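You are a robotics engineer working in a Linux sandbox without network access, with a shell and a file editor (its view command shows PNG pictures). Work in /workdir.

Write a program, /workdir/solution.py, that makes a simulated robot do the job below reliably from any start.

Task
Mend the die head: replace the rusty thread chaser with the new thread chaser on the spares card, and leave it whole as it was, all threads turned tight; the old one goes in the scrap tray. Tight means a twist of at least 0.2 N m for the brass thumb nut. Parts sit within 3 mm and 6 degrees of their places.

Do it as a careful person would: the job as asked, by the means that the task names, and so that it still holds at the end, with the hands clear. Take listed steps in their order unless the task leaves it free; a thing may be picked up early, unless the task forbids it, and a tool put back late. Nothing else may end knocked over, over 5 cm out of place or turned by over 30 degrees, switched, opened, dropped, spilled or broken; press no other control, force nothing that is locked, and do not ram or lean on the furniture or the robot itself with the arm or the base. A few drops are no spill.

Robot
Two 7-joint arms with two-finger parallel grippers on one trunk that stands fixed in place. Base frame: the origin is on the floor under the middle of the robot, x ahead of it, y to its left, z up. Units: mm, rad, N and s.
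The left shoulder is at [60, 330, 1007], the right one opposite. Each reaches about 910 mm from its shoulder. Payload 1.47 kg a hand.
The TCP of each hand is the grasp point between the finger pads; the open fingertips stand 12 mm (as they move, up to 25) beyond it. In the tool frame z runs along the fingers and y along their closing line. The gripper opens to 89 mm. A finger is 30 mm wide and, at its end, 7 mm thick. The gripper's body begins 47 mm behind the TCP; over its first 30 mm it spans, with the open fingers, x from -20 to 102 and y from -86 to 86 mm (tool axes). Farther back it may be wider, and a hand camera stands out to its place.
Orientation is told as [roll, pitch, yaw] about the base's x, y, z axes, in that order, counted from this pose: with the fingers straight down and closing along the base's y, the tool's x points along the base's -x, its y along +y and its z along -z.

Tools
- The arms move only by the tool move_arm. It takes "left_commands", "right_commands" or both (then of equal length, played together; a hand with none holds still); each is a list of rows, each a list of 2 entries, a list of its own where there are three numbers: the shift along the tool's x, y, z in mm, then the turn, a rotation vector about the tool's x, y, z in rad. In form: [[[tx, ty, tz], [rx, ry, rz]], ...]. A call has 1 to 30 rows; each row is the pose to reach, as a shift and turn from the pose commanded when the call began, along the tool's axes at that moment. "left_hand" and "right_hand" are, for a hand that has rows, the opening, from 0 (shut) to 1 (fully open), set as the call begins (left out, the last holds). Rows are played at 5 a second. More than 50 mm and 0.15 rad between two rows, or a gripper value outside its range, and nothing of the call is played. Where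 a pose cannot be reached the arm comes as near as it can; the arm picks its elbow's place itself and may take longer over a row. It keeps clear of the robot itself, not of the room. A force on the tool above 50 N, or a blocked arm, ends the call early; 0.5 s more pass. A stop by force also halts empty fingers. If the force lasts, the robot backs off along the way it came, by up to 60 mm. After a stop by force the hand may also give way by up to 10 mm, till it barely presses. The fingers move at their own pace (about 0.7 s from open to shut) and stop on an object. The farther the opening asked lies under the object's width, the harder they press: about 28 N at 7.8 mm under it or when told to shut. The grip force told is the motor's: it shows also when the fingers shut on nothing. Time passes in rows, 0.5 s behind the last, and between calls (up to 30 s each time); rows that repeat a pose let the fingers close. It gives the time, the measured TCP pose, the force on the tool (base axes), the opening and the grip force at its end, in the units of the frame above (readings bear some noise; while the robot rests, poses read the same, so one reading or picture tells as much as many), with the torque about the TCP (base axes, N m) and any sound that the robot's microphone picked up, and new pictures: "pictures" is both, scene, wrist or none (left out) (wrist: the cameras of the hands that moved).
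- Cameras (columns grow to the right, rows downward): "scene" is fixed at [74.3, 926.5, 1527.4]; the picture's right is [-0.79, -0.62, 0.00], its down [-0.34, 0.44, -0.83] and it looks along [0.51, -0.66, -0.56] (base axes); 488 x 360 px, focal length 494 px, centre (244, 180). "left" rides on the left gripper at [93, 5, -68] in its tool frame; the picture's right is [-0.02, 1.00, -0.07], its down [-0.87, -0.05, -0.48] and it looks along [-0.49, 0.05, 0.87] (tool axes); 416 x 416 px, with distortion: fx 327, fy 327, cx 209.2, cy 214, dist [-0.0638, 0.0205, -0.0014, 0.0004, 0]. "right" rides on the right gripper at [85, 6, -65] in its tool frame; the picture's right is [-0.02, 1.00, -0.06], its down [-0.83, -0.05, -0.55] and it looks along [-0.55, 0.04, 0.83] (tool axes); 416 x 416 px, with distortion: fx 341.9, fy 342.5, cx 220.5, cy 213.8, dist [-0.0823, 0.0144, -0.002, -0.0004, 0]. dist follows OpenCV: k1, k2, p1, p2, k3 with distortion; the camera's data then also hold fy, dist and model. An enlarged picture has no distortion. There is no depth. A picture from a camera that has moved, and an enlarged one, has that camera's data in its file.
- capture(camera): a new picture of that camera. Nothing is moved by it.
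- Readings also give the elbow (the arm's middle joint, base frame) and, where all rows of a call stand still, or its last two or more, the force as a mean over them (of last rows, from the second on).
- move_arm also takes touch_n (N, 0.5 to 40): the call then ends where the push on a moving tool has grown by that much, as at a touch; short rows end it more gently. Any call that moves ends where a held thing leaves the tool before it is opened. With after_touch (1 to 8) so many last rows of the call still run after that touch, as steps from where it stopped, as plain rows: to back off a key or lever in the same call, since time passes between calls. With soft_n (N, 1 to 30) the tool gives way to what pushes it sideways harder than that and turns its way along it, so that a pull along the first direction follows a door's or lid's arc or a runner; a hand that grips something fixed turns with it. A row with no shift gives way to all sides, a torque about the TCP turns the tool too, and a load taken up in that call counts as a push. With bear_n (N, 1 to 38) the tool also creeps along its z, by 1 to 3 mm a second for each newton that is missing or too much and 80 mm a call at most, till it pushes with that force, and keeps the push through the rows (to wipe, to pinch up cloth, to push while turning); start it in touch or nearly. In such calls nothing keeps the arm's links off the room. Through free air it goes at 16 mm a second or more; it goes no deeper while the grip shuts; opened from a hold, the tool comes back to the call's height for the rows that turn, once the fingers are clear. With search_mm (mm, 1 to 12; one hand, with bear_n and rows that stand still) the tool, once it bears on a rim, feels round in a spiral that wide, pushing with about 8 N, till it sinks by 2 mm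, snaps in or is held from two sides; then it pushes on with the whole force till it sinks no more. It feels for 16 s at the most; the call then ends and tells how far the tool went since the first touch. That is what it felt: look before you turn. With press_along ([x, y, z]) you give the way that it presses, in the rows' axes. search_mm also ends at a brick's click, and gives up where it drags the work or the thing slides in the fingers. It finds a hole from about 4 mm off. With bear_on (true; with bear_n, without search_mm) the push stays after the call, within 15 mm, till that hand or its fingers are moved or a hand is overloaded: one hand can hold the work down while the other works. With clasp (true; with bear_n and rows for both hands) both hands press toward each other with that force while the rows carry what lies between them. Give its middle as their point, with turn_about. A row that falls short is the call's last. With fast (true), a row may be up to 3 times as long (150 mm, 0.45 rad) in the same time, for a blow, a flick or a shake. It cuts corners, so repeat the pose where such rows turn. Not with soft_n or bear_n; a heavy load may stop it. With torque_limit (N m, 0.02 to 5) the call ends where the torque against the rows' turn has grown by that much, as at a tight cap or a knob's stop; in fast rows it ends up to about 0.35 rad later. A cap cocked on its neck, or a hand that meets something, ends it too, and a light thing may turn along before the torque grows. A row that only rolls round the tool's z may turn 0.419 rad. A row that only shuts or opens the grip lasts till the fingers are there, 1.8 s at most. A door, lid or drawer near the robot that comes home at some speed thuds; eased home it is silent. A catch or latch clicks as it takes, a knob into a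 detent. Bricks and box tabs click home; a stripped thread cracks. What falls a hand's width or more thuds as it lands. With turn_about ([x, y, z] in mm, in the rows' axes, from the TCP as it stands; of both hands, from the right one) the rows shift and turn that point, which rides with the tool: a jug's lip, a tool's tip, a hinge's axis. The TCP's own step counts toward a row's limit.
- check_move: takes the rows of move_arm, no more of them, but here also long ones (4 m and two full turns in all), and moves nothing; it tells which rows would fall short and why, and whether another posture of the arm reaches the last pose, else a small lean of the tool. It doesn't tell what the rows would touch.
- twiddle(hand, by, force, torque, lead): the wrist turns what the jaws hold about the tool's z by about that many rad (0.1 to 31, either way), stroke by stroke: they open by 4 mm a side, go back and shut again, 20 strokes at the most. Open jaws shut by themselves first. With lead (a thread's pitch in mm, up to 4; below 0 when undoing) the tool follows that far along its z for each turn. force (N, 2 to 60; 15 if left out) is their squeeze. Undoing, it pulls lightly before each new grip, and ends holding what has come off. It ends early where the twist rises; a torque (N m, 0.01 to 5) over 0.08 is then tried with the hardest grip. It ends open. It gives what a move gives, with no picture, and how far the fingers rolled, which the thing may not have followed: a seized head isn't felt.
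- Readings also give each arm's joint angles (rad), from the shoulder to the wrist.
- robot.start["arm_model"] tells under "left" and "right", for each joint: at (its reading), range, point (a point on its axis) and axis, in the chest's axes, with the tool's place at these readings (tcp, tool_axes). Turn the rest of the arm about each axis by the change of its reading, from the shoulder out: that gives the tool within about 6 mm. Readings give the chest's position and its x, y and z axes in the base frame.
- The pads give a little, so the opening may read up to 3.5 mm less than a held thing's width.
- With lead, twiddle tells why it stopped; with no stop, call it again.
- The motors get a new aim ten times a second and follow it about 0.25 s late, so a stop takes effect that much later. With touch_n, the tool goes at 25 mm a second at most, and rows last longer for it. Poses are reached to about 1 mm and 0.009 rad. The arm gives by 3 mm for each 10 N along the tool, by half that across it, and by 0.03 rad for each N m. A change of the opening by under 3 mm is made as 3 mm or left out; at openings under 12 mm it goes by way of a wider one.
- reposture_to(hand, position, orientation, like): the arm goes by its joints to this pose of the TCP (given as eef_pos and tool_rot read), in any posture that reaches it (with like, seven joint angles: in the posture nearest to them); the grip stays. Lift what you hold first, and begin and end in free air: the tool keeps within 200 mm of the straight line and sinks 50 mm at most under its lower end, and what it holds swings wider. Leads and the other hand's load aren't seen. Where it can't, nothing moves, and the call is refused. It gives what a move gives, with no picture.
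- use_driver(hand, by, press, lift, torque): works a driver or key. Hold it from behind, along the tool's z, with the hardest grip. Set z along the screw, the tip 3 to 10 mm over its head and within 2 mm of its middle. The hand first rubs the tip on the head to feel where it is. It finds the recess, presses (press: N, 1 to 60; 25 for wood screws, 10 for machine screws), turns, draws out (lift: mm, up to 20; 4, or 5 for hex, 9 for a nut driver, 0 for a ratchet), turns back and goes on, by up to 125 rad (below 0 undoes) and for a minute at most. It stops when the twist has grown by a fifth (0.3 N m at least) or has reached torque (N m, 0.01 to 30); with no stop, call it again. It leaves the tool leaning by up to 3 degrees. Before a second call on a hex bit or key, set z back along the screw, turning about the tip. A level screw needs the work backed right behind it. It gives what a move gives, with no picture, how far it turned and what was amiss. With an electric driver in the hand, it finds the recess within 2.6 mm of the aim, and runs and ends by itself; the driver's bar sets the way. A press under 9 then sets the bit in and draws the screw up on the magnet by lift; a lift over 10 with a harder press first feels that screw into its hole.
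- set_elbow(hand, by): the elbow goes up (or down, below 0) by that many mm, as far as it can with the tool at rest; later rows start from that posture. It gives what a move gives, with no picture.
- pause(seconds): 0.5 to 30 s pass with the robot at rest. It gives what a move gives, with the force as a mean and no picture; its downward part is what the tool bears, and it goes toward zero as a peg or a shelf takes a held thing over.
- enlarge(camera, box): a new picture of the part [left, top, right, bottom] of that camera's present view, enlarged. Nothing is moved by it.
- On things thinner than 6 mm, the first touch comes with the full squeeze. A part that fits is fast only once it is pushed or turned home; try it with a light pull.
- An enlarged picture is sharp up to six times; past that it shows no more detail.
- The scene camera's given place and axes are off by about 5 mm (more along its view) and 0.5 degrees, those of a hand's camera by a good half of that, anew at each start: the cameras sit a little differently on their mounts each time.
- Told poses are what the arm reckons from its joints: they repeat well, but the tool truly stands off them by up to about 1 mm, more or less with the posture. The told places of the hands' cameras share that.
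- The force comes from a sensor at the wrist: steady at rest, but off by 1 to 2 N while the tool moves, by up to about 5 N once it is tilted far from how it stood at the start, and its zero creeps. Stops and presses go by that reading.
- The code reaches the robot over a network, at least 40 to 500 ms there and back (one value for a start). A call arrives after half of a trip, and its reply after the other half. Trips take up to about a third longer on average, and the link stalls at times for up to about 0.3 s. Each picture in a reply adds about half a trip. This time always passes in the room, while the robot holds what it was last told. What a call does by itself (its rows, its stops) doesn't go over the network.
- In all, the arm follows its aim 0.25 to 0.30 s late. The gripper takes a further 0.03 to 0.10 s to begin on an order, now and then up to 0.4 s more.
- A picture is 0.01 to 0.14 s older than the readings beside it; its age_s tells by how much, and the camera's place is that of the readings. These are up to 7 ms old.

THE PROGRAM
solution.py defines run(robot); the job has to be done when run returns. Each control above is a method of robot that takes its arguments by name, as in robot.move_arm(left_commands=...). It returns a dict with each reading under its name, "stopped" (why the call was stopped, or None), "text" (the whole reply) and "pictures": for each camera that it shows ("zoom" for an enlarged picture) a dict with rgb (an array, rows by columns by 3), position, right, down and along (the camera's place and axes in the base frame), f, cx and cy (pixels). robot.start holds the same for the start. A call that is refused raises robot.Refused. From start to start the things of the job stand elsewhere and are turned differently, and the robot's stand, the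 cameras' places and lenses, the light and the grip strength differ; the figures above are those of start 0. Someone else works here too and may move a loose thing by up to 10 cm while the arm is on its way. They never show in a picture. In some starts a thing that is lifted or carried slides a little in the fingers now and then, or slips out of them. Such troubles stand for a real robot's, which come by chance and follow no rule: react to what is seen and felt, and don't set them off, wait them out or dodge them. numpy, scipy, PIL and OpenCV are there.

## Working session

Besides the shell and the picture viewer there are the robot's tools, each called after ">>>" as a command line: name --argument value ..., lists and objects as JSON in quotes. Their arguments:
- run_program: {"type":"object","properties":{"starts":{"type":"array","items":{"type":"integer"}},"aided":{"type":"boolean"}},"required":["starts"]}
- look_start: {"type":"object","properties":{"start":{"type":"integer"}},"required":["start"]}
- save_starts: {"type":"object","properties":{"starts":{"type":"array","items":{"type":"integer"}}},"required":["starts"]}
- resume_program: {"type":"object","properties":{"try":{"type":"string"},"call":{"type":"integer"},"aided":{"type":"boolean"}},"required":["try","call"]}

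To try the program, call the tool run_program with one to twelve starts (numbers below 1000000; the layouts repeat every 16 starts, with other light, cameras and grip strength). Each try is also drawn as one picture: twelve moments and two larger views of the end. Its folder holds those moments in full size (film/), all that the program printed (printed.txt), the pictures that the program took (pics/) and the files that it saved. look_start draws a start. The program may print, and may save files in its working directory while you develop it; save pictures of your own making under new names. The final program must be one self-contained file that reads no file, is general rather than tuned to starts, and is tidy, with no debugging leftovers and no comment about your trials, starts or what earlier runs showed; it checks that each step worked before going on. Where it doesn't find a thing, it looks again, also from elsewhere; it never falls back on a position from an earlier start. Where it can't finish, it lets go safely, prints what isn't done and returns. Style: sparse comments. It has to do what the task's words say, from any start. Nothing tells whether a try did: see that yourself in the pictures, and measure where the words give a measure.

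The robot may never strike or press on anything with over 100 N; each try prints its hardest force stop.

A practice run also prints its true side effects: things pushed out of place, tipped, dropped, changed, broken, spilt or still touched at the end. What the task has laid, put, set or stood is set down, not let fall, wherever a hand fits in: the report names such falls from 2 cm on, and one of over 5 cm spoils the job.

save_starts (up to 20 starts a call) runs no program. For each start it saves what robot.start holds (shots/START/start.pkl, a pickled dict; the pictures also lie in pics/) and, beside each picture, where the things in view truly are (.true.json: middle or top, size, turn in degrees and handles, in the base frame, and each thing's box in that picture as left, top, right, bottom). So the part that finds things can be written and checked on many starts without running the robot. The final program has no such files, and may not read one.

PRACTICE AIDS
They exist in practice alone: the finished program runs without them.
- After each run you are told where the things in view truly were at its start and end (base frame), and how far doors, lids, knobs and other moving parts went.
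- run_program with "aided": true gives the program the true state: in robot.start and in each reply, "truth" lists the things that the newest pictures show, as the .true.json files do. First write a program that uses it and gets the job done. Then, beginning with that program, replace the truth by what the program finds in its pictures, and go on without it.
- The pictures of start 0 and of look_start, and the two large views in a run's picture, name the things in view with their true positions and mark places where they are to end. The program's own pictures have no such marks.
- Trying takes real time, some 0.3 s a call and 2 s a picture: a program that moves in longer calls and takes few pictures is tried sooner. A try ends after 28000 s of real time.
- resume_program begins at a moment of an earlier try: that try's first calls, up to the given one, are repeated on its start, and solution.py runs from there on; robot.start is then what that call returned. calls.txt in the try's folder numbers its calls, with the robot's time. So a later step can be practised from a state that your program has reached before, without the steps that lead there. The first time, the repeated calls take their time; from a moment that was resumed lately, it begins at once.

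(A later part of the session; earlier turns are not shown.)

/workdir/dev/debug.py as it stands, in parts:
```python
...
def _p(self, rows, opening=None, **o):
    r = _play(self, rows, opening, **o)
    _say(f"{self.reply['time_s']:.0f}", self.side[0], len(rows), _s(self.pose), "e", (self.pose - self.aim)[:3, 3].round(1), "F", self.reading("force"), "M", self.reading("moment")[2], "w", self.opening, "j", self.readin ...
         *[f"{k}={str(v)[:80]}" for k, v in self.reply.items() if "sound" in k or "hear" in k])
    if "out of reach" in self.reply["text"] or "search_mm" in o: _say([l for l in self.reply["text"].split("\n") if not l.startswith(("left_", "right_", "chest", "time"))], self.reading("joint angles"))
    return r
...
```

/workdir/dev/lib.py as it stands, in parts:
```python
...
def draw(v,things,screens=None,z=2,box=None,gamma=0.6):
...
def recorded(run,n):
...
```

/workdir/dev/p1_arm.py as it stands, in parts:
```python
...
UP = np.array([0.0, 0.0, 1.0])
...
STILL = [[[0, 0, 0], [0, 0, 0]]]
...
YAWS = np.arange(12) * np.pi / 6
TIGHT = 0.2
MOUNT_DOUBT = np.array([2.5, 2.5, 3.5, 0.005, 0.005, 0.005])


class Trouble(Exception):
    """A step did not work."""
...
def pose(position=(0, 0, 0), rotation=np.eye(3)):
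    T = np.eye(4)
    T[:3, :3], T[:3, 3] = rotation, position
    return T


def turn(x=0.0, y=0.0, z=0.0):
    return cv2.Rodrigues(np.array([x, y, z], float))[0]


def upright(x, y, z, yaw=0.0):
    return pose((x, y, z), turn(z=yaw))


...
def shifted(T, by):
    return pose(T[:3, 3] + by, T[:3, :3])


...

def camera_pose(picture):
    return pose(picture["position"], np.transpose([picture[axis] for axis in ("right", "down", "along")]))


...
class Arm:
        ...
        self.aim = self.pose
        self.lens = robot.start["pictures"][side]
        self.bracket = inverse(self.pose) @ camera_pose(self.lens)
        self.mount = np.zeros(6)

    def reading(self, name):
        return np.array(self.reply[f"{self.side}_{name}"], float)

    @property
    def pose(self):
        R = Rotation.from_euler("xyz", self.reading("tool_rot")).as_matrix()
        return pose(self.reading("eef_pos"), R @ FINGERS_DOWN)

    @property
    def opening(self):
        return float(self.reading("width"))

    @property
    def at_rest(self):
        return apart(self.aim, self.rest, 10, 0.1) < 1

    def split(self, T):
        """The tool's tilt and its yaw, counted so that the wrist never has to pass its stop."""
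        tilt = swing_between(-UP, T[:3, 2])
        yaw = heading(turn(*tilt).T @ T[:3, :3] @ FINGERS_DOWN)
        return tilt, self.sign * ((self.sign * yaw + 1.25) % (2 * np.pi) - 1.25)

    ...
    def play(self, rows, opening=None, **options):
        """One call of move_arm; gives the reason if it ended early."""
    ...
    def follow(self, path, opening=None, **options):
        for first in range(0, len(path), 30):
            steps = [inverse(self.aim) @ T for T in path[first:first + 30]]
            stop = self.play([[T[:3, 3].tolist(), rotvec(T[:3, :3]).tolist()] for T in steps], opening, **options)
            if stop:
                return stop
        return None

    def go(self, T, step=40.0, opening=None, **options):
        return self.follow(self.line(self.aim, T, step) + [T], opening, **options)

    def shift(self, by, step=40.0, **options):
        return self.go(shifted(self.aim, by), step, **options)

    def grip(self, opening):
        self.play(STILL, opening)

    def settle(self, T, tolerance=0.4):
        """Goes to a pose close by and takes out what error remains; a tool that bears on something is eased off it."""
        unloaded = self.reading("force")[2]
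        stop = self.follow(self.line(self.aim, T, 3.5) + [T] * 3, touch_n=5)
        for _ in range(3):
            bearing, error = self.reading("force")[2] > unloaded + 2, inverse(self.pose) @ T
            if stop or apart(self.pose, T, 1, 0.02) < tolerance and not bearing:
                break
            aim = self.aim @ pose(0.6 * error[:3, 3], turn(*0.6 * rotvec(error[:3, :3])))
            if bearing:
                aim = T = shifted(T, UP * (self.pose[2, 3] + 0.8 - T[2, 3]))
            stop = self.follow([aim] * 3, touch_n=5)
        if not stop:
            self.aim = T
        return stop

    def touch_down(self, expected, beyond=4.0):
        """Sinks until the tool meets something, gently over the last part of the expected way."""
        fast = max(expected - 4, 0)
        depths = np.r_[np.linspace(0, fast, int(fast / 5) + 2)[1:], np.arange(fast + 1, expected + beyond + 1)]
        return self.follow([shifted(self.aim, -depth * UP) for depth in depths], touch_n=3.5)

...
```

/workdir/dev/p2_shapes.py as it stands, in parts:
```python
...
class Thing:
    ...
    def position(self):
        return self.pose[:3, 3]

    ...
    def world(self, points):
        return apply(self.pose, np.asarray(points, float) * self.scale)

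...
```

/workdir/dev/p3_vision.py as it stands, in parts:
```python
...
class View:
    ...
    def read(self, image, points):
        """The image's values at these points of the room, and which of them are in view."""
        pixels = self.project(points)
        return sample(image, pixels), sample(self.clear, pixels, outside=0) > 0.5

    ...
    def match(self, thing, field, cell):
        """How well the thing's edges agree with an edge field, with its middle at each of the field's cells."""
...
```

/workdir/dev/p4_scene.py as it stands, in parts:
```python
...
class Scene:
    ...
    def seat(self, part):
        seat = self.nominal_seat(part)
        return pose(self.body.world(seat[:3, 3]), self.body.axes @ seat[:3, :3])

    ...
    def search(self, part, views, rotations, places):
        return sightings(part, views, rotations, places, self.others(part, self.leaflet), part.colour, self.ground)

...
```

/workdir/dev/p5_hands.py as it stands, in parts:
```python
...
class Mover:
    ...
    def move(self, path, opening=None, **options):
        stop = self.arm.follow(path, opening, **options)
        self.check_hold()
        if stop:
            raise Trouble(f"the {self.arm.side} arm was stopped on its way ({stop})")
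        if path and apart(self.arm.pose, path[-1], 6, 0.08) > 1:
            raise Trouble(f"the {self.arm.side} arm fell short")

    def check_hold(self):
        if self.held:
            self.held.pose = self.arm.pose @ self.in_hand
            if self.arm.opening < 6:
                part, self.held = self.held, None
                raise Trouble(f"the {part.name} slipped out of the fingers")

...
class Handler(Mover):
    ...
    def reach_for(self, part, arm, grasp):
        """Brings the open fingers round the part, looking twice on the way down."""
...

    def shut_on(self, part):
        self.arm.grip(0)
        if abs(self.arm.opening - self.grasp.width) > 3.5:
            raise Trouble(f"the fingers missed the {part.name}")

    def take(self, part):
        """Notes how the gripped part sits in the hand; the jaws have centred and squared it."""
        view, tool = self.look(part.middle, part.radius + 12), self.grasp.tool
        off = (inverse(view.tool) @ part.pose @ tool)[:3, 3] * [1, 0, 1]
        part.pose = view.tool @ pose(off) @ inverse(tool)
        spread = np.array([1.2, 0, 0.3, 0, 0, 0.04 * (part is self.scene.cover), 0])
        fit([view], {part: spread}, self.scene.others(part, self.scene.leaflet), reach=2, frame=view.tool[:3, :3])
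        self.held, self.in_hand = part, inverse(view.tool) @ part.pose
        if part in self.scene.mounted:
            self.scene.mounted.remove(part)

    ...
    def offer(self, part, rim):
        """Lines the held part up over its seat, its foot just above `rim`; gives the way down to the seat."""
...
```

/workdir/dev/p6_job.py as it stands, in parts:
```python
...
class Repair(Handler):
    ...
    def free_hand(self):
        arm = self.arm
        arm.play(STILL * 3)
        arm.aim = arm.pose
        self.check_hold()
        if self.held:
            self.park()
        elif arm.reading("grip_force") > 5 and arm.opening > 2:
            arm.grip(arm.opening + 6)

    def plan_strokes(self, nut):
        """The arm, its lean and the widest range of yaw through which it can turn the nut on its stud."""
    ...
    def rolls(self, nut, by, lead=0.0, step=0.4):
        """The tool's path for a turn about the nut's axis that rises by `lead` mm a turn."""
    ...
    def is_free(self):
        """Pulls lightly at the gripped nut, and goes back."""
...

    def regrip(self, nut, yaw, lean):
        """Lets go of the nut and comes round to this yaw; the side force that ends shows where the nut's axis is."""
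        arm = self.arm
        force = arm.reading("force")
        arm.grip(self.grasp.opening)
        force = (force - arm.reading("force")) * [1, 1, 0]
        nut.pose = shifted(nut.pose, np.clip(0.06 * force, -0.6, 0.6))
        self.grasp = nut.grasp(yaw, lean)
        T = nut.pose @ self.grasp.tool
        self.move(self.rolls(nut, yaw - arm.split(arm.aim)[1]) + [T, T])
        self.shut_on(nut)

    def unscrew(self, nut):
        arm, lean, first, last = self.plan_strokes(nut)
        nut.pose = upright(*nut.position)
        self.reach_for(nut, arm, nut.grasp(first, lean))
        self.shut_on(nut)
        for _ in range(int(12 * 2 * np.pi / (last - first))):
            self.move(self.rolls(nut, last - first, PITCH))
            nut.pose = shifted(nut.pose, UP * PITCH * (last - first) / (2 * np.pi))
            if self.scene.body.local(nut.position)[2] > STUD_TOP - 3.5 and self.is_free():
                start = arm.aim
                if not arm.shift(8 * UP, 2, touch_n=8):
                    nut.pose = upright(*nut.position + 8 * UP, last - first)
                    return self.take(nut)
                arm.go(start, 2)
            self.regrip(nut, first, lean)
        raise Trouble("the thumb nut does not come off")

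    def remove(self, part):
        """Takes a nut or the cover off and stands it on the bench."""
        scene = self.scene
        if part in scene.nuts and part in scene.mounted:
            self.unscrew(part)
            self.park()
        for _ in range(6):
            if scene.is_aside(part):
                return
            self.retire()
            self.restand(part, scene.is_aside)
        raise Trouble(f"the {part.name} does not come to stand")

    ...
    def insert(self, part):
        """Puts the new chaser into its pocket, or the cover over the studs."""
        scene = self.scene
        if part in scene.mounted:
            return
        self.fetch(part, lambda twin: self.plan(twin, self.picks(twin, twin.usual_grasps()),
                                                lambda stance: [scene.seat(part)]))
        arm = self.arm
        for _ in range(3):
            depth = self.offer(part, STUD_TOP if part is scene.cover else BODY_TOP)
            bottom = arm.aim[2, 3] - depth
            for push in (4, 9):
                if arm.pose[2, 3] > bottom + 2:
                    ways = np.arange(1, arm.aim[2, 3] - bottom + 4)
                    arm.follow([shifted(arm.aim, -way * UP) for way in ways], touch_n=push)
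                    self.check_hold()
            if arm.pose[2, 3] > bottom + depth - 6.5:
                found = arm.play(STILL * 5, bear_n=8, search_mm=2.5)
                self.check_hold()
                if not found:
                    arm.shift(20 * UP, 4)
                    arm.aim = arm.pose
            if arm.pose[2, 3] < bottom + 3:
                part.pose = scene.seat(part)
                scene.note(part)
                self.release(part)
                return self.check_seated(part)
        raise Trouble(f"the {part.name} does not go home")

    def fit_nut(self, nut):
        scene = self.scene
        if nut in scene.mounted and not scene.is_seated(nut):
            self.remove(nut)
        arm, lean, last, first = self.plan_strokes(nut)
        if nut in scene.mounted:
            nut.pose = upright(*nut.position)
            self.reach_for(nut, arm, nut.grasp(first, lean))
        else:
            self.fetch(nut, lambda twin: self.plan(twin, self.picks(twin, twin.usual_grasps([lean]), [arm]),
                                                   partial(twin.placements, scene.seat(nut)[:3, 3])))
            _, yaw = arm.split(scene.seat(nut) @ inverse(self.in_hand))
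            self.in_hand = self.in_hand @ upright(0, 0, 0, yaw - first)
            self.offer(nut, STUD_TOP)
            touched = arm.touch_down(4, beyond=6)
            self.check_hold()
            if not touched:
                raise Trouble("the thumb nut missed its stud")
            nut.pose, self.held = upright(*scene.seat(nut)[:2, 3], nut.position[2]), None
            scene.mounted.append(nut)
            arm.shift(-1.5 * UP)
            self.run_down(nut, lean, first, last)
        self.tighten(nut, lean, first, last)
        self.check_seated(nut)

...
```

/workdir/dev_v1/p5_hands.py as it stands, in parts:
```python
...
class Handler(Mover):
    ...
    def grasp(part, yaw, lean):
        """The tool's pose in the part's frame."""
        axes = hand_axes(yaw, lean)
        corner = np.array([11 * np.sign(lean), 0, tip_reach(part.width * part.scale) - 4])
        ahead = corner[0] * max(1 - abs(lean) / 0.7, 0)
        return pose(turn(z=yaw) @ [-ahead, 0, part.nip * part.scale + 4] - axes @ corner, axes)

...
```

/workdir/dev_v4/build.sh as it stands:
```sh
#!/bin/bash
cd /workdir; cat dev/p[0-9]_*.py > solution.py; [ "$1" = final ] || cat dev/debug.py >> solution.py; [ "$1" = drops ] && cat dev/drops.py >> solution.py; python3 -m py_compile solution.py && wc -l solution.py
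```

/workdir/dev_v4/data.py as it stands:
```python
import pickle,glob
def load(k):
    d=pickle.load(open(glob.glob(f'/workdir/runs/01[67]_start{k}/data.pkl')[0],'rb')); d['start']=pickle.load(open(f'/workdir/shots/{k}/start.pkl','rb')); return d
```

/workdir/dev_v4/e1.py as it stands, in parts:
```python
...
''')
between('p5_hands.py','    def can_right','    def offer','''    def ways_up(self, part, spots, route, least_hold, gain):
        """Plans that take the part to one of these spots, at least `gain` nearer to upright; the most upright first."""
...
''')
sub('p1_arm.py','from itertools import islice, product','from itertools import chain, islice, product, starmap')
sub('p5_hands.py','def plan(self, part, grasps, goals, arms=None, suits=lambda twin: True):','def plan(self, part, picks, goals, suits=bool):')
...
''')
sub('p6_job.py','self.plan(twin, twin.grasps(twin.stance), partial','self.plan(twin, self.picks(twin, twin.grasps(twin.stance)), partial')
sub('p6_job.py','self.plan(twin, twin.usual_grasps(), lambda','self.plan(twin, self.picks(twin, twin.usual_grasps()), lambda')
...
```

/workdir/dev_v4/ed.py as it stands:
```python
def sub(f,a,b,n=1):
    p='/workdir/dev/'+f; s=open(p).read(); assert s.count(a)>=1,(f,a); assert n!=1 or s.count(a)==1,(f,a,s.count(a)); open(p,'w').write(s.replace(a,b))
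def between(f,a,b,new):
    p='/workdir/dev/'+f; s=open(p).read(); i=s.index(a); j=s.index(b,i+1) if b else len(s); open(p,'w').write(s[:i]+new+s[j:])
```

```bash
cd /workdir/runs; sed -n '647,768p' 032_start137/log.txt | grep -v -E "look |> check_slide|track_head|> carry" | sed -E 's/^ +//; s/ j \[[^]]*\]//' | cut -c1-260 | head -64; echo ......; sed -n '903,916p' 032_start137/log.txt | sed -E 's/^ +//' | cut -c1-330
```

```text
> pick cover@[619.1 112.3 748.7 y19.2 t0.0] (left,G[0.0 0.0 31.7 y-0.0 t180.0]w38.3h6.0,[674.4 -2.3 794.5 y20.2 t0.0])
> reach_for cover@[619.1 112.3 748.7 y19.2 t0.0] left G[0.0 0.0 31.7 y-0.0 t180.0]w38.3h6.0
> retire
673 l 4 [560.3 340.7 1000.0 y17.3 t179.7] e [0.3 0.7 0. ] F [ 0.   0.8 -0.4] M 0.0 w 41.7   
675 l 7 [619.2 111.8 880.4 y19.2 t179.8] e [ 0.1 -0.5  0.1] F [-0.6 -0.1  0.2] M -0.01 w 61.5   
support cover@[619.1 112.8 749.0 y19.3 t0.0] s0.980 (v56) 0.88
678 l 8 [619.1 112.7 795.7 y19.3 t179.8] e [-0.  -0.1 -0.4] F [-0.3  0.1  0.1] M 0.0 w 49.6   
support cover@[619.4 112.5 747.4 y18.8 t0.0] s0.980 (v57) 0.81
680 l 4 [618.9 112.8 794.3 y18.8 t179.8] e [-0.5  0.3 -0.2] F [-0.1  0.4  0.3] M 0.01 w 49.6 {'touch_n': 5}  
682 l 8 [619.4 112.6 779.4 y18.8 t179.8] e [0.  0.1 0.3] F [-0.4  0.3  0.1] M 0.0 w 49.6 {'touch_n': 5}  
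684 l 1 [619.4 112.7 779.4 y18.8 t179.9] e [0.  0.2 0.3] F [-0.4  0.2 -0.2] M -0.02 w 38.8   
> take cover@[619.4 112.5 747.4 y18.8 t0.0]
686 l 5 [619.0 112.7 796.7 y18.8 t179.8] e [-0.4  0.2 -0.4] F [-0.1  0.4 -3.6] M 0.0 w 38.8 {'touch_n': 25}  
< fetch [674.4 -2.3 794.5 y20.2 t0.0] cpu 0.7
> offer cover@[617.9 112.4 765.1 y18.6 t0.0] 61.10
687 l 1 [619.4 112.7 811.9 y18.8 t179.8] e [ 0.   0.2 -0.2] F [ 0.   0.5 -3.8] M 0.0 w 38.8   
690 l 11 [675.4 -1.7 851.1 y20.7 t179.8] e [-0.   0.2  0.4] F [-0.1  0.1 -3.8] M 0.0 w 38.8   
support cover@[674.9 -1.8 818.9 y20.5 t0.0] s0.980 (v60) 0.39
support cover@[674.7 -1.9 816.5 y20.8 t0.0] s0.980 (v60) 0.81
support cover@[674.7 -1.9 816.5 y20.8 t0.0] s0.980 (v60) 0.81
support cover@[674.7 -1.8 816.5 y20.8 t0.0] s0.980 (v60) 0.81
support die head@[675.8 -1.9 748.2 y20.1 t0.0] s0.980 (v59) 0.76
692 l 2 [677.1 -1.5 851.9 y20.2 t179.6] e [-0.  -0.1 -0.2] F [-0.5  0.2 -3.9] M 0.0 w 38.8   
support cover@[676.2 -1.5 818.3 y20.3 t0.0] s0.980 (v62) 0.80
support cover@[676.3 -1.5 818.2 y20.3 t0.0] s0.980 (v62) 0.80
support cover@[676.3 -1.5 818.2 y20.2 t0.0] s0.980 (v62) 0.80
support cover@[676.8 -1.3 811.8 y19.6 t0.0] s0.980 (v62) 0.49
support die head@[675.7 -1.9 748.3 y20.1 t0.0] s0.980 (v59,v61) 0.75
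694 l 2 [677.7 -0.7 846.2 y20.2 t179.6] e [0.7 0.7 0.1] F [-0.3 -0.2 -3.8] M 0.0 w 38.8   
695 l 4 [677.6 -0.9 846.3 y20.2 t179.6] e [0.6 0.5 0.2] F [-0.2 -0.2 -3.6] M -0.01 w 38.8 {'touch_n': 5}  
696 l 3 [677.4 -1.8 846.1 y20.2 t179.3] e [ 0.7 -0.1  0.1] F [-0.6 -0.1 -3.4] M 0.0 w 38.8 {'touch_n': 5}  
698 l 3 [676.4 -1.2 845.7 y19.7 t179.4] e [-0.1  0.3 -0.3] F [ 0.1 -0.2 -3.5] M -0.01 w 38.8 {'touch_n': 5}  
699 l 3 [677.4 -1.9 846.2 y20.2 t180.0] e [ 0.5 -0.3 -0.1] F [ 0.  -0.1 -3.8] M 0.0 w 38.8 {'touch_n': 5}  
< offer 17.62 cpu 0.9
703 l 21 [677.1 -1.6 834.3 y20.2 t180.0] e [0. 0. 0.] F [-0.3 -0.3 -1.8] M 0.01 w 38.8 {'touch_n': 4} row 16 (left hand): the force on the tool changed by as much as  
705 l 9 [677.0 -1.6 834.3 y20.2 t180.0] e [0. 0. 0.] F [-0.1  0.  -1.5] M 0.0 w 38.8 {'touch_n': 9} row 7 (left hand): the force on the tool changed by as much as w 
> offer cover@[675.8 -2.0 800.3 y20.3 t0.0] 61.10
706 l 2 [677.2 -1.5 853.0 y20.1 t180.0] e [ 0.2  0.1 -0.4] F [ 0.4  0.1 -4. ] M -0.01 w 38.8   
707 l 2 [677.6 -1.3 852.9 y19.7 t179.5] e [ 0.6  0.1 -0.5] F [-0.2  0.  -4. ] M 0.0 w 38.8   
support cover@[676.5 -1.3 819.1 y19.7 t0.0] s0.980 (v64) 0.81
support cover@[676.5 -1.3 819.1 y19.8 t0.0] s0.980 (v64) 0.81
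support cover@[676.5 -1.3 819.0 y19.8 t0.0] s0.980 (v64) 0.81
support cover@[677.1 -1.1 812.6 y19.1 t0.0] s0.980 (v64) 0.50
support die head@[675.4 -1.9 748.4 y20.0 t0.0] s0.980 (v63) 0.76
709 l 2 [677.4 -0.7 852.5 y19.7 t179.6] e [0.7 0.7 0.2] F [-0.8  0.1 -3.3] M -0.01 w 38.8   
support cover@[676.3 -1.3 817.8 y19.7 t0.0] s0.980 (v66) 0.81
support cover@[676.3 -1.3 817.7 y19.8 t0.0] s0.980 (v66) 0.81
support cover@[676.3 -1.3 817.7 y19.8 t0.0] s0.980 (v66) 0.81
support cover@[676.7 -1.1 811.4 y19.1 t0.0] s0.980 (v66) 0.48
support die head@[675.6 -2.1 747.4 y20.1 t0.0] s0.980 (v63,v65) 0.72
711 l 2 [677.2 -1.0 844.7 y19.7 t179.5] e [ 0.3  0.6 -0.5] F [-0.1  0.2 -3.7] M 0.0 w 38.8   
713 l 4 [677.2 -1.0 844.9 y19.7 t179.5] e [ 0.3  0.6 -0.3] F [-0.3  0.5 -3.7] M 0.0 w 38.8 {'touch_n': 5}  
714 l 3 [676.9 -1.8 845.7 y20.1 t179.5] e [0.1 0.1 0.3] F [-0.3  0.  -3.6] M 0.0 w 38.8 {'touch_n': 5}  
715 l 3 [677.0 -2.0 844.8 y20.2 t179.5] e [ 0.2 -0.2 -0.4] F [ 0.1  0.3 -3.8] M 0.0 w 38.8 {'touch_n': 5}  
717 l 3 [677.3 -1.8 845.2 y20.2 t179.5] e [ 0.5 -0.2 -0.2] F [-0.5  0.1 -3.9] M 0.0 w 38.8 {'touch_n': 5}  
< offer 17.62 cpu 0.9
720 l 21 [677.0 -1.7 834.4 y20.1 t179.5] e [0. 0. 0.] F [-0.4 -0.2 -2.1] M -0.01 w 38.8 {'touch_n': 4} row 15 (left hand): the force on the tool changed by as much as  
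722 l 10 [676.9 -1.6 834.4 y20.1 t179.5] e [0. 0. 0.] F [-0.4 -0.1 -1.6] M 0.0 w 38.8 {'touch_n': 9} row 8 (left hand): the force on the tool changed by as much as w 
> offer cover@[675.5 -1.8 800.4 y20.2 t0.0] 61.10
724 l 2 [676.4 -0.8 852.2 y20.2 t179.5] e [-0.5  0.8 -0.2] F [-0.8 -0.2 -3.3] M -0.01 w 38.8   
725 l 2 [676.7 -0.6 852.0 y19.7 t179.5] e [-0.2  1.  -0.4] F [ 0.1  0.3 -3.6] M 0.0 w 38.8   
support cover@[675.7 -1.1 818.0 y19.8 t0.0] s0.980 (v68) 0.77
support cover@[675.8 -1.1 817.9 y20.0 t0.4] s0.980 (v68) 0.79
support cover@[675.8 -1.1 817.9 y20.0 t0.4] s0.980 (v68) 0.79
......
< track_head True cpu 0.4
819 l 2 [677.1 -0.8 844.2 y20.3 t179.6] e [0.6 0.7 0.1] F [-0.6  0.2 -3.7] M -0.01 w 38.8 j [0.1 1.2 1.1]   
820 l 4 [677.0 -0.9 844.2 y20.2 t179.6] e [0.5 0.6 0.1] F [-0.5  0.3 -3.9] M -0.01 w 38.8 j [0.1 1.2 1.1] {'touch_n': 5}  
822 l 3 [676.6 -1.9 844.1 y20.2 t179.7] e [ 0.4 -0.   0.1] F [-0.4  0.4 -4. ] M 0.0 w 38.8 j [0.1 1.2 1.1] {'touch_n': 5}  
823 l 3 [676.6 -1.9 844.1 y20.2 t179.7] e [ 0.4 -0.3  0.2] F [-0.4  0.1 -3.8] M 0.0 w 38.8 j [0.1 1.2 1.1] {'touch_n': 5}  
824 l 3 [675.7 -1.4 843.6 y20.2 t179.7] e [-0.4 -0.  -0.3] F [-0.4  0.3 -3.8] M -0.01 w 38.8 j [0.1 1.2 1.1] {'touch_n': 5}  
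< offer 17.62 cpu 1.0
829 l 21 [676.8 -1.1 829.4 y20.3 t179.7] e [0. 0. 0.] F [-0.4 -0.2 -1.6] M 0.02 w 38.8 j [0.1 1.2 1.1] {'touch_n': 4} row 19 (left hand): the force on the tool changed by as much as  
831 l 6 [676.8 -0.8 829.3 y20.4 t179.8] e [0.  0.3 5.9] F [-0.4 -0.3  6.6] M 0.04 w 38.8 j [0.1 1.2 1.1] {'touch_n': 9}  
> release cover@[675.3 -1.9 794.5 y20.0 t0.0]
833 l 1 [676.9 -0.8 829.5 y20.4 t179.8] e [0. 0. 0.] F [-0.5  0.2  0.4] M -0.01 w 49.6 j [0.1 1.2 1.1]   
834 l 3 [677.0 -1.1 835.2 y20.4 t179.8] e [0. 0. 0.] F [-0.4  0.1 -0.1] M -0.01 w 49.6 j [0.1 1.2 1.1] {'touch_n': 15}  
!! release Trouble('the left arm fell short')
!! insert Trouble('the left arm fell short')
```

```bash
cd /workdir/runs; for d in 02[5-7]_* 03[12]_*; do a=$(grep -c "> offer cover" $d/log.txt); b=$(grep -c "> offer new" $d/log.txt); c=$(grep -c "search_mm" $d/log.txt); e=$(grep -c "touch_n': 9" $d/log.txt); [ "$a$b$c$e" != "1100" ] && echo $d $a $b $c $e; done; grep -h -A1 "search_mm" 0[123]*/log.txt | sed -E 's/^ +//; s/ j \[[^]]*\]//' | cut -c1-330 | head -12; cd ../dev; python3 - <<'E'
from lib import *
ims=[]
for n in (61,62):
    v=recorded('032_start137',n); ims.append(cv2.resize(draw(v,[v.scene.body,v.held]),(800,800)))
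cv2.imwrite('/workdir/pics/m.png',np.hstack(ims)); print(v.arm.mount)
E
```

```text
025_start1 3 1 0 1
025_start11 1 2 0 0
025_start12 2 1 0 0
025_start3 1 2 0 0
025_start4 3 2 0 2
025_start5 1 2 0 0
026_start100 1 1 1 1
026_start101 1 2 0 0
026_start102 2 1 0 1
026_start103 1 1 0 1
026_start105 1 1 1 1
026_start107 1 1 1 1
027_start110 1 1 1 1
027_start111 0 0 0 0
027_start113 1 2 0 1
027_start115 1 1 0 1
027_start116 1 1 0 1
027_start117 2 1 0 1
027_start118 0 0 0 0
031_start111 2 1 0 1
031_start121 1 1 1 1
031_start123 1 1 0 1
031_start126 1 1 0 1
032_start130 1 1 0 1
032_start132 1 1 0 1
032_start137 5 1 0 5
032_start139 2 1 0 0
032_start140 0 1 0 0
459 l 5 [702.0 97.8 803.1 y22.7 t0.3] e [0. 0. 0.] F [-0.3 -0.2  0. ] M 0.0 w 11.5 {'bear_n': 8, 'search_mm': 2.5} stopped in row 5 (left hand): it sank and bears again, or is held from two sides; the commanded pose is now the measured one 
["left joints allow a turn about the tool's z of: [0.873, -5.76]", 'the left tool went since the first touch: [-0.3, 0.6, -10.9]', 'stopped in row 5 (left hand): it sank and bears again, or is held from two sides; the commanded pose is now the measured one'] [ 0.11  0.98  0.41  1.09 -0.38  1.14 -2.23]
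--
454 r 5 [677.5 6.5 807.2 y-78.9 t0.2] e [0. 0. 0.] F [ 0.2 -1.6  1.1] M -0.02 w 11.6 {'bear_n': 8, 'search_mm': 2.5} stopped in row 5 (right hand): it sank and bears again, or is held from two sides; the commanded pose is now the measured one 
["right joints allow a turn about the tool's z of: [4.538, -1.92]", 'the right tool went since the first touch: [1.0, 0.2, -0.1]', 'stopped in row 5 (right hand): it sank and bears again, or is held from two sides; the commanded pose is now the measured one'] [ 0.45  1.05  0.1   0.9  -0.1   1.19 -1.23]
--
541 r 5 [653.4 80.3 809.7 y145.9 t14.9] e [0. 0. 0.] F [-3.6 -8.2  9.6] M -0.28 w 12.0 {'bear_n': 8, 'search_mm': 2.5}  
["right joints allow a turn about the tool's z of: [2.094, -4.538]", 'the right tool went since the first touch: [-0.3, 1.0, 0.3]'] [ 1.01  1.2  -0.78  0.86  0.5   1.19  1.1 ]
--
498 r 5 [657.2 -100.7 801.8 y-113.3 t0.6] e [0. 0. 0.] F [-0.9  0.1  0.8] M -0.01 w 11.5 {'bear_n': 8, 'search_mm': 2.5} stopped in row 5 (right hand): it sank and bears again, or is held from two sides; the commanded pose is now the measured one 
["right joints allow a turn about the tool's z of: [4.189, -2.618]", 'the right tool went since the first touch: [-1.6, -2.1, -11.6]', 'stopped in row 5 (right hand): it sank and bears again, or is held from two sides; the commanded pose is now the measured one'] [ 0.24  0.76  0.17  1.44 -0.15  0.95 -0.71]
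--
[ 6.79 -0.53 -1.49 -0.   -0.    0.  ]
```

View /workdir/pics/m.png

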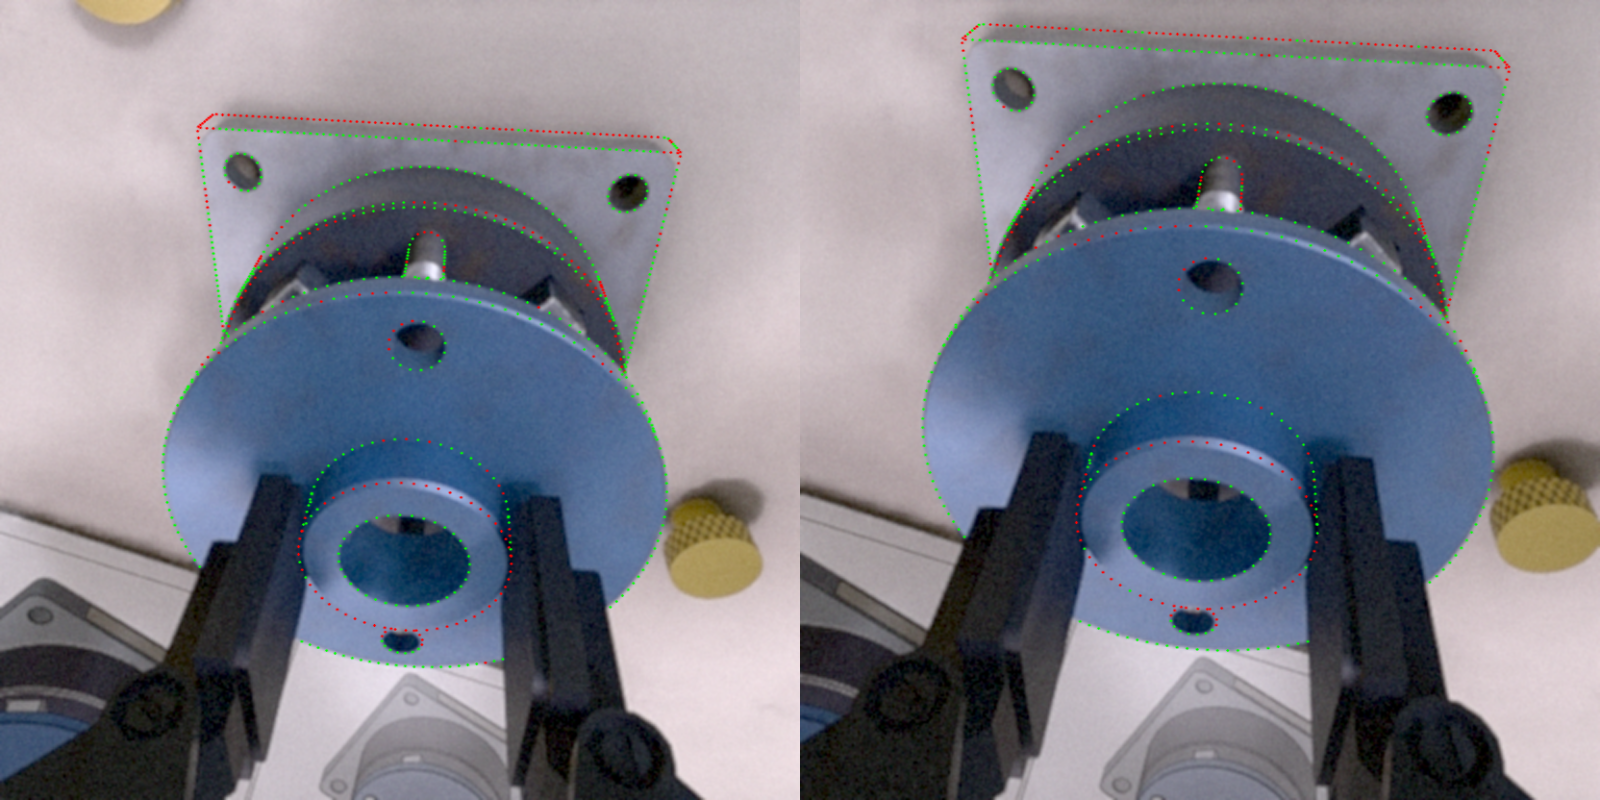

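```bash
cd /workdir/runs; python3 - <<'E'
import re,glob
res=[]
for f in sorted(glob.glob('02[6-7]_*/log.txt')+glob.glob('03[12]_*/log.txt')):
    L=open(f).read().split('\n')
    z=lambda l: float(re.search(r'\[\S+ \S+ (\S+) y',l).group(1))
    for i,l in enumerate(L):
        if '> offer' in l: name=l.split()[2][:5]
        if '< offer' in l and name!='thumb':
            b=z(L[i-1])-float(l.split()[2]); out=[]
            for x in L[i+1:i+7]:
                if re.match(r' *\d+ [lr] ',x): out.append(round(z(x)-b,1))
                elif '>' in x: break
            if len(out)>1: print(f[:12],name,out)
            else: res.append((name,out[0]))
for n in('cover','new'): print(n,sorted(v for k,v in res if k==n))
E
cd ../dev; python3 - <<'E'
import pickle,glob,numpy as np
np.set_printoptions(precision=1,suppress=True,linewidth=200)
for f in sorted(glob.glob('/workdir/runs/03[12]_*/views.pkl')):
    V=pickle.load(open(f,'rb')); m={v['side']:v['mount'] for v in V}
    print(f[14:26],*[m[s]*[1,1,1,1000,1000,1000] for s in('left','right')],round(V[-1]['scale'],3))
E
```

```text
026_start100 new [10.3, 10.3, -0.8]
026_start102 new [10.7, 0.7]
026_start103 new [10.5, -0.5]
026_start105 new [10.9, 10.8, -0.5]
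026_start107 new [11.0, 11.3, 0.4]
027_start110 new [10.6, 10.7, 0.5]
027_start113 new [9.2, -1.1]
027_start115 new [10.2, 0.5]
027_start116 new [12.2, 1.5]
027_start117 new [9.4, -0.2]
031_start111 cover [6.0, 6.0]
031_start121 new [10.6, 10.5, -0.9]
031_start123 new [9.4, -0.4]
031_start126 new [10.7, 1.4]
032_start130 new [11.0, 0.8]
032_start132 new [10.4, 0.0]
032_start137 new [8.0, -1.0]
032_start137 cover [5.7, 5.7]
032_start137 cover [6.8, 6.8]
032_start137 cover [6.3, 4.6]
032_start137 cover [3.4, 3.3]
cover [-1.5, -1.4, -0.8, -0.7, -0.6, -0.6, -0.6, -0.4, -0.4, -0.4, -0.4, -0.2, -0.2, -0.1, -0.1, -0.0, 0.0, 0.0, 0.1, 0.1, 0.2, 0.2, 0.2, 0.3, 0.3, 0.3, 0.4, 0.4, 0.5, 0.6, 0.6, 0.6, 0.6, 0.7, 0.7, 0.7, 0.8, 0.9, 0.9, 1.4]
new [-0.4, -0.4, -0.4, -0.3, -0.2, -0.2, -0.1, 0.0, 0.0, -0.0, -0.0, 0.1, 0.2, 0.2, 0.3, 0.3, 0.4, 0.4, 0.5, 0.7, 0.8, 1.0, 1.2, 1.2, 1.9]
031_start111 [-1.9  0.4  2.  -3.9  7.8  4.9] [ 0.4  1.3  4.3 -2.3  0.8 -0.3] 0.949
031_start118 [-2.1  2.9  0.4  1.7 -0.2  0.4] [-2.6 -2.   4.8  4.9  1.3  2.7] 0.999
031_start120 [ 0.7  0.8 -4.7  1.5  4.1  2.6] [ 4.4 -1.1  3.3 -5.1  3.1  1.7] 0.995
031_start121 [ 1.2  2.2  0.8 -0.2 -4.1  5.9] [ 0.2  1.1  2.2 -1.5  0.3 -2. ] 0.986
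031_start122 [ 0.7  0.9 -6.1  0.   1.5 -2.3] [ 2.7  2.6  1.9  0.9  1.4 -1.4] 0.978
031_start123 [-3.2 -0.4 -2.6  2.9  5.3 -2.4] [-0.8  1.   3.8  0.1  1.8  2.8] 0.967
031_start124 [-0.2 -1.1  1.3 -3.2  4.3  4.3] [-1.3  0.5  1.9 -0.1 -0.5  1.5] 0.952
031_start125 [-0.9  0.5 -3.7 -2.5  0.7  1.3] [-0.7  2.7 -0.1  0.6 -4.4  0.5] 0.949
031_start126 [ 0.6  1.7 -1.5  3.2  0.6 -0.3] [-0.9 -0.1  1.7  0.1  4.1 -3.1] 0.943
031_start127 [-0.7 -0.6 -1.1 -2.7  3.1 -0.1] [ 1.4  0.8  2.  -1.   1.1  3. ] 0.948
031_start128 [ 5.1  3.1 -7.9 -1.5  3.5 -3.4] [ 1.   3.6 -2.9  1.9  0.6 -2.5] 0.998
031_start129 [0.  1.3 3.8 5.7 0.4 2.8] [-4.3  0.4  7.2  1.8 -2.4  1.8] 0.986
032_start122 [ 0.8  0.5 -5.9 -3.7  0.6 -3.6] [ 2.7  2.2  1.7 -4.9  2.3 -1.4] 0.971
032_start130 [ 1.8  0.6 -3.8  1.1  4.1 -1.2] [ 1.1 -1.2 -0.4 -2.3  1.9  2.7] 1.024
032_start131 [ 3.6  2.4 -1.1  5.7 -5.6  0.5] [ 2.7 -0.  -3.3  0.  -0.4  3.6] 0.944
032_start132 [ 1.2  0.8  1.9 -5.1  2.   4. ] [ 1.1 -0.8  1.9  2.7  2.2 -3.5] 0.997
032_start133 [ 0.4  0.9  1.4  3.9 -0.2 -3.3] [ 0.  -2.5 -0.2  0.4 -1.4  3. ] 0.946
032_start134 [-0.6 -0.4 -2.2 -2.4 -1.3  1.2] [ 3.9  1.4 -3.2 -3.7  1.7 -3.8] 1.001
032_start135 [-1.  -1.2  2.9 -5.6  1.1  0.7] [ 1.3  0.3  1.6 10.2  5.9 -1.5] 1.003
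032_start136 [-0.8  1.  -1.5 -4.2 -3.2 -1.4] [-2.7  0.2  5.5  1.5  1.1  4.3] 0.993
032_start137 [ 6.8 -0.5 -1.5 -3.7 -1.2  0.8] [ 0.4  2.9  5.2  2.2  1.6 -1.1] 0.98
032_start138 [-1.  -0.9  4.6 -1.8  1.6 -1. ] [ 0.2  1.8 -0.5 -1.8  6.8 -2.1] 0.974
032_start139 [ 0.8 -0.1 -4.6  0.9  4.  -2.6] [ 3.3  0.  -2.5  4.3 -0.8  0.6] 0.968
032_start140 [-1.3  0.7 -0.4  7.5 -6.1  3.7] [-2.  -0.8 -2.2  5.5 -1.3  0.4] 0.948
```

```bash
cd /workdir/dev; python3 - <<'E'
from ed import *
sub('p1_arm.py','TIGHT = 0.2\n','TIGHT = 0.2\nSQUEEZE = 2.2  # how far under a carried part\'s width the jaws are set\n')
sub('p1_arm.py','''    @property
    def at_rest(self):''','''    @property
    def is_gripping(self):
        return self.opening > 4 and self.reading("grip_force") > 4

    @property
    def at_rest(self):''')
sub('p5_hands.py','if self.arm.opening < 6:','if not self.arm.is_gripping:')
between('p5_hands.py','    def shut_on(','    def take(','''    def shut_on(self, part, hard=False):
        """The full squeeze is only for turning: it would shoot a slipping part away."""
        arm, width = self.arm, self.grasp.width
        arm.grip(0 if hard else width - SQUEEZE)
        if not arm.is_gripping and not hard:
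            arm.grip(width - SQUEEZE - 3)
        if not arm.is_gripping or abs(arm.opening - width) > 3.5:
            raise Trouble(f"the fingers missed the {part.name}")

''')
sub('p6_job.py','elif arm.reading("grip_force") > 5 and arm.opening > 2:','elif arm.is_gripping:')
sub('p6_job.py','def regrip(self, nut, yaw, lean):','def regrip(self, nut, yaw, lean, hard=True):')
sub('p6_job.py','''+ [T, T])
        self.shut_on(nut)''','''+ [T, T])
        self.shut_on(nut, hard)''')
between('p6_job.py','    def unscrew(','    def remove(','''    def unscrew(self, nut):
        arm, lean, first, last = self.plan_strokes(nut)
        rise, thread_end = PITCH * (last - first) / (2 * np.pi), self.scene.body.world([0, 0, STUD_TOP - 3.5])[2]
        nut.pose = upright(*nut.position)
        self.reach_for(nut, arm, nut.grasp(first, lean))
        self.shut_on(nut, hard=True)
        for _ in range(int(12 * PITCH / rise)):
            self.move(self.rolls(nut, last - first, PITCH))
            nut.pose = shifted(nut.pose, rise * UP)
            if nut.position[2] > thread_end and self.is_free():
                start = arm.aim
                if not arm.shift(8 * UP, 2, touch_n=8):
                    nut.pose = upright(*nut.position + 8 * UP, last - first)
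                    return self.take(nut)
                arm.go(start, 2)
            self.regrip(nut, first, lean, hard=nut.position[2] + rise < thread_end)
        raise Trouble("the thumb nut does not come off")

''')
between('p6_job.py','''        arm = self.arm
        for _ in range(3):
            depth = self.offer''','''                part.pose = scene.seat(part)''','''        for _ in range(3):
            if self.push_home(self.offer(part, STUD_TOP if part is scene.cover else BODY_TOP)):
''')
open('/workdir/dev/p5_hands.py','a').write('''
    def push_home(self, depth):
        """Lowers the held part by this way and tells whether it got there; where it catches, it is wiggled in."""
        arm = self.arm
        bottom, down = arm.aim[2, 3] - depth, (-arm.aim[2, :3]).tolist()

        def sink():
            self.check_hold()
            arm.follow([shifted(arm.aim, -way * UP) for way in np.arange(1, arm.aim[2, 3] - bottom + 10)], touch_n=4)
            self.check_hold()
            return arm.pose[2, 3] < bottom + 2.5

        if sink():
            return True
        arm.follow(wiggle(arm.aim), bear_n=4, press_along=down)
        if sink():
            return True
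        arm.play(STILL * 5, bear_n=7, search_mm=2.5, press_along=down)
        return sink()
''')
sub('p1_arm.py','''def camera_pose(''','''def wiggle(T):
    """A path of two small level circles about a pose, with a slight twist to and fro."""
    return [pose(T[:3, 3] + turn(z=angle) @ [1.2, 0, 0], turn(z=0.02 * np.sin(2.5 * angle)) @ T[:3, :3])
            for angle in np.linspace(0, 4 * np.pi, 24)] + [T, T]


def camera_pose(''')
sub('p6_job.py','touch_down(4, beyond=6)','touch_down(4, beyond=7)')
sub('debug.py','"w", self.opening,','"w", self.opening, self.reading("grip_force"),')
E
cat drops.py; ./build.sh
```

```text
# ================= recovery exercise: the hand lets go on purpose =================
_DROP = {"thumb nut": 0.45, "cover": 0.3, "rusty thread chaser": 0.45, "new thread chaser": 0.7}
_rng = []; _move = Mover.move; _carry = Handler.carry; _armed = [False]
def _c(self, goal):
    if not _rng: _rng.append(np.random.default_rng(int(abs(self.scene.body.position).sum() * 1000)))
    _armed[0] = self.variety == 0 and _rng[0].random() < _DROP[self.held.name]
    try: return _carry(self, goal)
    finally: _armed[0] = False
def _m(self, path, opening=None, **o):
    if _armed[0] and self.held and len(path) > 4 and length(path[0][:2, 3] - path[-1][:2, 3]) > 20:
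        k = int(_rng[0].integers(len(path) - 2)); arm = self.arm; _armed[0] = False
        arm.follow(path[:k + 1]); arm.follow(path[k + 1:k + 3], arm.opening + 14)
        at = (arm.pose @ self.in_hand)[:3, 3] - self.scene.body.position
        print("EXERCISE drop", self.held.name, at.round()); _say("!! EXERCISE", self.held.name, at.round()); arm.grip(0); self.check_hold()
    return _move(self, path, opening, **o)
Handler.carry = _c; Mover.move = _m
_restand = Handler.restand; _dragged = []
def _r(self, part, route):
    if part not in self.scene.mounted and part is not self.scene.cover and not _dragged and self.variety > 0:
        _dragged.append(1); before = part.middle
        self.drag(part); self.locate(part); print("EXERCISE drag", part.name, (part.middle - before).round())
        return
    return _restand(self, part, route)
Handler.restand = _r
1987 solution.py
```

>>> run_program --starts '[137,140,141,142,143,144]'

```text
start 137: the program ran to its end; ended at 1287 s after 676 calls; force stops 0; side effects: none; picture: runs/037_start137/film.png
truly, at the start (base frame, mm): die head body middle [676.0, -2.0, 777.0], turned -160.0 degrees; thread chaser middle [652.0, 8.0, 783.0], turned 155.0 degrees; thread chaser middle [676.0, -233.0, 757.0], turned -156.0 degrees; die head cover middle [676.0, -3.0, 802.0], turned -160.0 degrees; brass thumb nut middle [712.0, 11.0, 811.0], turned -160.0 degrees; brass thumb nut middle [639.0, -16.0, 812.0], turned 123.0 degrees; scrap tray top [672.0, 239.0, 751.0], turned 18.0 degrees; scrap tray middle [672.0, 239.0, 759.0], turned 18.0 degrees; spares card middle [616.0, -165.0, 750.0], turned -69.0 degrees
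truly, at the end (base frame, mm): die head body middle [676.0, -2.0, 777.0], turned -160.0 degrees; thread chaser middle [652.0, 8.0, 783.0], turned 155.0 degrees; die head cover middle [676.0, -1.0, 802.0], turned -160.0 degrees; brass thumb nut middle [712.0, 11.0, 811.0], turned -160.0 degrees; brass thumb nut middle [639.0, -16.0, 811.0], turned -9.0 degrees; rusty thread chaser middle [673.0, 239.0, 761.0], turned -86.0 degrees; scrap tray top [672.0, 239.0, 751.0], turned 18.0 degrees; spares card middle [616.0, -165.0, 750.0], turned -69.0 degrees; scrap tray middle [672.0, 239.0, 759.0], turned 18.0 degrees
mishap: the thumb nut slipped out of the fingers
mishap: the cover slipped out of the fingers
mishap: the rusty thread chaser slipped out of the fingers
done: the die head is mended

start 140: the program ran to its end; ended at 1289 s after 677 calls; force stops 0; side effects: none; picture: runs/037_start140/film.png
truly, at the start (base frame, mm): die head body middle [660.0, 27.0, 759.0], turned -124.0 degrees; thread chaser middle [631.0, -85.0, 741.0], turned -54.0 degrees; die head cover middle [660.0, 27.0, 783.0], turned -124.0 degrees; brass thumb nut middle [681.0, 58.0, 793.0], turned -177.0 degrees; brass thumb nut middle [640.0, -4.0, 794.0], turned 165.0 degrees; scrap tray top [607.0, 179.0, 734.0], turned -59.0 degrees; scrap tray middle [607.0, 179.0, 742.0], turned -59.0 degrees; spares card middle [619.0, -159.0, 733.0], turned -95.0 degrees
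truly, at the end (base frame, mm): die head body middle [660.0, 27.0, 759.0], turned -124.0 degrees; thread chaser middle [656.0, 51.0, 765.0], turned 101.0 degrees; die head cover middle [660.0, 27.0, 783.0], turned -124.0 degrees; brass thumb nut middle [681.0, 58.0, 792.0], turned 27.0 degrees; brass thumb nut middle [640.0, -4.0, 792.0], turned 103.0 degrees; rusty thread chaser middle [607.0, 178.0, 745.0], turned 12.0 degrees; scrap tray top [607.0, 179.0, 734.0], turned -59.0 degrees; scrap tray middle [607.0, 179.0, 742.0], turned -59.0 degrees; spares card middle [619.0, -159.0, 733.0], turned -95.0 degrees
mishap: the new thread chaser slipped out of the fingers
done: the die head is mended

start 141: the program ran to its end; ended at 1015 s after 555 calls; force stops 0; side effects: none; picture: runs/037_start141/film.png
truly, at the start (base frame, mm): die head body middle [713.0, -99.0, 770.0], turned -80.0 degrees; thread chaser middle [699.0, -119.0, 775.0], turned -125.0 degrees; thread chaser middle [599.0, -160.0, 751.0], turned 148.0 degrees; thread chaser middle [693.0, -84.0, 775.0], turned 145.0 degrees; die head cover middle [714.0, -99.0, 794.0], turned -80.0 degrees; brass thumb nut middle [707.0, -62.0, 802.0], turned -80.0 degrees; brass thumb nut middle [720.0, -135.0, 803.0], turned 118.0 degrees; scrap tray top [687.0, 163.0, 745.0], turned -96.0 degrees; spares card middle [710.0, -263.0, 744.0], turned -106.0 degrees; scrap tray middle [687.0, 163.0, 753.0], turned -96.0 degrees
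truly, at the end (base frame, mm): die head body middle [713.0, -99.0, 770.0], turned -80.0 degrees; thread chaser middle [693.0, -85.0, 775.0], turned 145.0 degrees; die head cover middle [713.0, -99.0, 794.0], turned -81.0 degrees; brass thumb nut middle [707.0, -62.0, 802.0], turned 7.0 degrees; brass thumb nut middle [720.0, -136.0, 803.0], turned -46.0 degrees; rusty thread chaser middle [687.0, 162.0, 755.0], turned 55.0 degrees; scrap tray top [687.0, 163.0, 745.0], turned -96.0 degrees; spares card middle [710.0, -263.0, 744.0], turned -106.0 degrees; scrap tray middle [687.0, 163.0, 753.0], turned -96.0 degrees
done: the die head is mended

start 142: the program ran to its end; ended at 1002 s after 538 calls; force stops 0; side effects: none; picture: runs/037_start142/film.png
truly, at the start (base frame, mm): die head body middle [660.0, -109.0, 766.0], turned -64.0 degrees; thread chaser middle [591.0, 9.0, 747.0], turned -125.0 degrees; thread chaser middle [637.0, -102.0, 771.0], turned 161.0 degrees; die head cover middle [660.0, -109.0, 790.0], turned -64.0 degrees; brass thumb nut middle [644.0, -76.0, 798.0], turned -64.0 degrees; brass thumb nut middle [677.0, -142.0, 800.0], turned 55.0 degrees; scrap tray top [684.0, 61.0, 741.0], turned -92.0 degrees; spares card middle [635.0, -341.0, 740.0], turned -42.0 degrees
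truly, at the end (base frame, mm): die head body middle [660.0, -109.0, 766.0], turned -64.0 degrees; thread chaser middle [652.0, -132.0, 771.0], turned -109.0 degrees; thread chaser middle [638.0, -102.0, 771.0], turned 161.0 degrees; die head cover middle [661.0, -109.0, 790.0], turned -64.0 degrees; brass thumb nut middle [644.0, -76.0, 798.0], turned 22.0 degrees; rusty thread chaser middle [686.0, 61.0, 751.0], turned -139.0 degrees; scrap tray top [684.0, 61.0, 741.0], turned -92.0 degrees; spares card middle [635.0, -341.0, 740.0], turned -42.0 degrees
done: the die head is mended

start 143: the program ran to its end; ended at 1102 s after 626 calls; force stops 0; side effects: none; picture: runs/037_start143/film.png
truly, at the start (base frame, mm): die head body middle [626.0, 136.0, 760.0], turned -118.0 degrees; thread chaser middle [602.0, 128.0, 765.0], turned -163.0 degrees; thread chaser middle [812.0, -104.0, 741.0], turned -145.0 degrees; die head cover middle [626.0, 136.0, 784.0], turned -118.0 degrees; brass thumb nut middle [643.0, 168.0, 793.0], turned 19.0 degrees; brass thumb nut middle [609.0, 103.0, 792.0], turned -118.0 degrees; scrap tray top [618.0, 353.0, 735.0], turned -95.0 degrees; scrap tray middle [618.0, 353.0, 743.0], turned -95.0 degrees; spares card middle [665.0, -92.0, 734.0], turned -44.0 degrees
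truly, at the end (base frame, mm): die head body middle [624.0, 137.0, 760.0], turned -116.0 degrees; die head cover middle [623.0, 137.0, 784.0], turned -116.0 degrees; brass thumb nut middle [640.0, 170.0, 792.0], turned -75.0 degrees; brass thumb nut middle [608.0, 103.0, 792.0], turned 54.0 degrees; rusty thread chaser middle [617.0, 354.0, 745.0], turned 18.0 degrees; scrap tray top [618.0, 353.0, 735.0], turned -95.0 degrees; scrap tray middle [618.0, 353.0, 743.0], turned -95.0 degrees; spares card middle [665.0, -92.0, 734.0], turned -44.0 degrees
mishap: the new thread chaser does not go home
done: the die head is mended

start 144: the program ran to its end; ended at 927 s after 559 calls; force stops 0; side effects: none; picture: runs/037_start144/film.png
truly, at the start (base frame, mm): die head body middle [675.0, 87.0, 768.0], turned -113.0 degrees; thread chaser middle [651.0, 77.0, 774.0], turned -158.0 degrees; thread chaser middle [719.0, -46.0, 749.0], turned -174.0 degrees; thread chaser middle [666.0, 111.0, 774.0], turned 112.0 degrees; die head cover middle [676.0, 87.0, 794.0], turned -112.0 degrees; brass thumb nut middle [691.0, 123.0, 805.0], turned 144.0 degrees; brass thumb nut middle [660.0, 51.0, 802.0], turned -113.0 degrees; scrap tray top [601.0, 297.0, 742.0], turned 119.0 degrees; scrap tray middle [601.0, 297.0, 750.0], turned 119.0 degrees; spares card middle [578.0, -103.0, 741.0], turned -126.0 degrees
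truly, at the end (base frame, mm): die head body middle [675.0, 87.0, 768.0], turned -113.0 degrees; thread chaser middle [665.0, 110.0, 774.0], turned 112.0 degrees; die head cover middle [676.0, 87.0, 794.0], turned -113.0 degrees; brass thumb nut middle [690.0, 123.0, 802.0], turned -15.0 degrees; brass thumb nut middle [660.0, 51.0, 803.0], turned 98.0 degrees; rusty thread chaser middle [601.0, 298.0, 753.0], turned 23.0 degrees; scrap tray top [601.0, 297.0, 742.0], turned 119.0 degrees; scrap tray middle [601.0, 297.0, 750.0], turned 119.0 degrees; spares card middle [578.0, -103.0, 741.0], turned -126.0 degrees
done: the die head is mended
```

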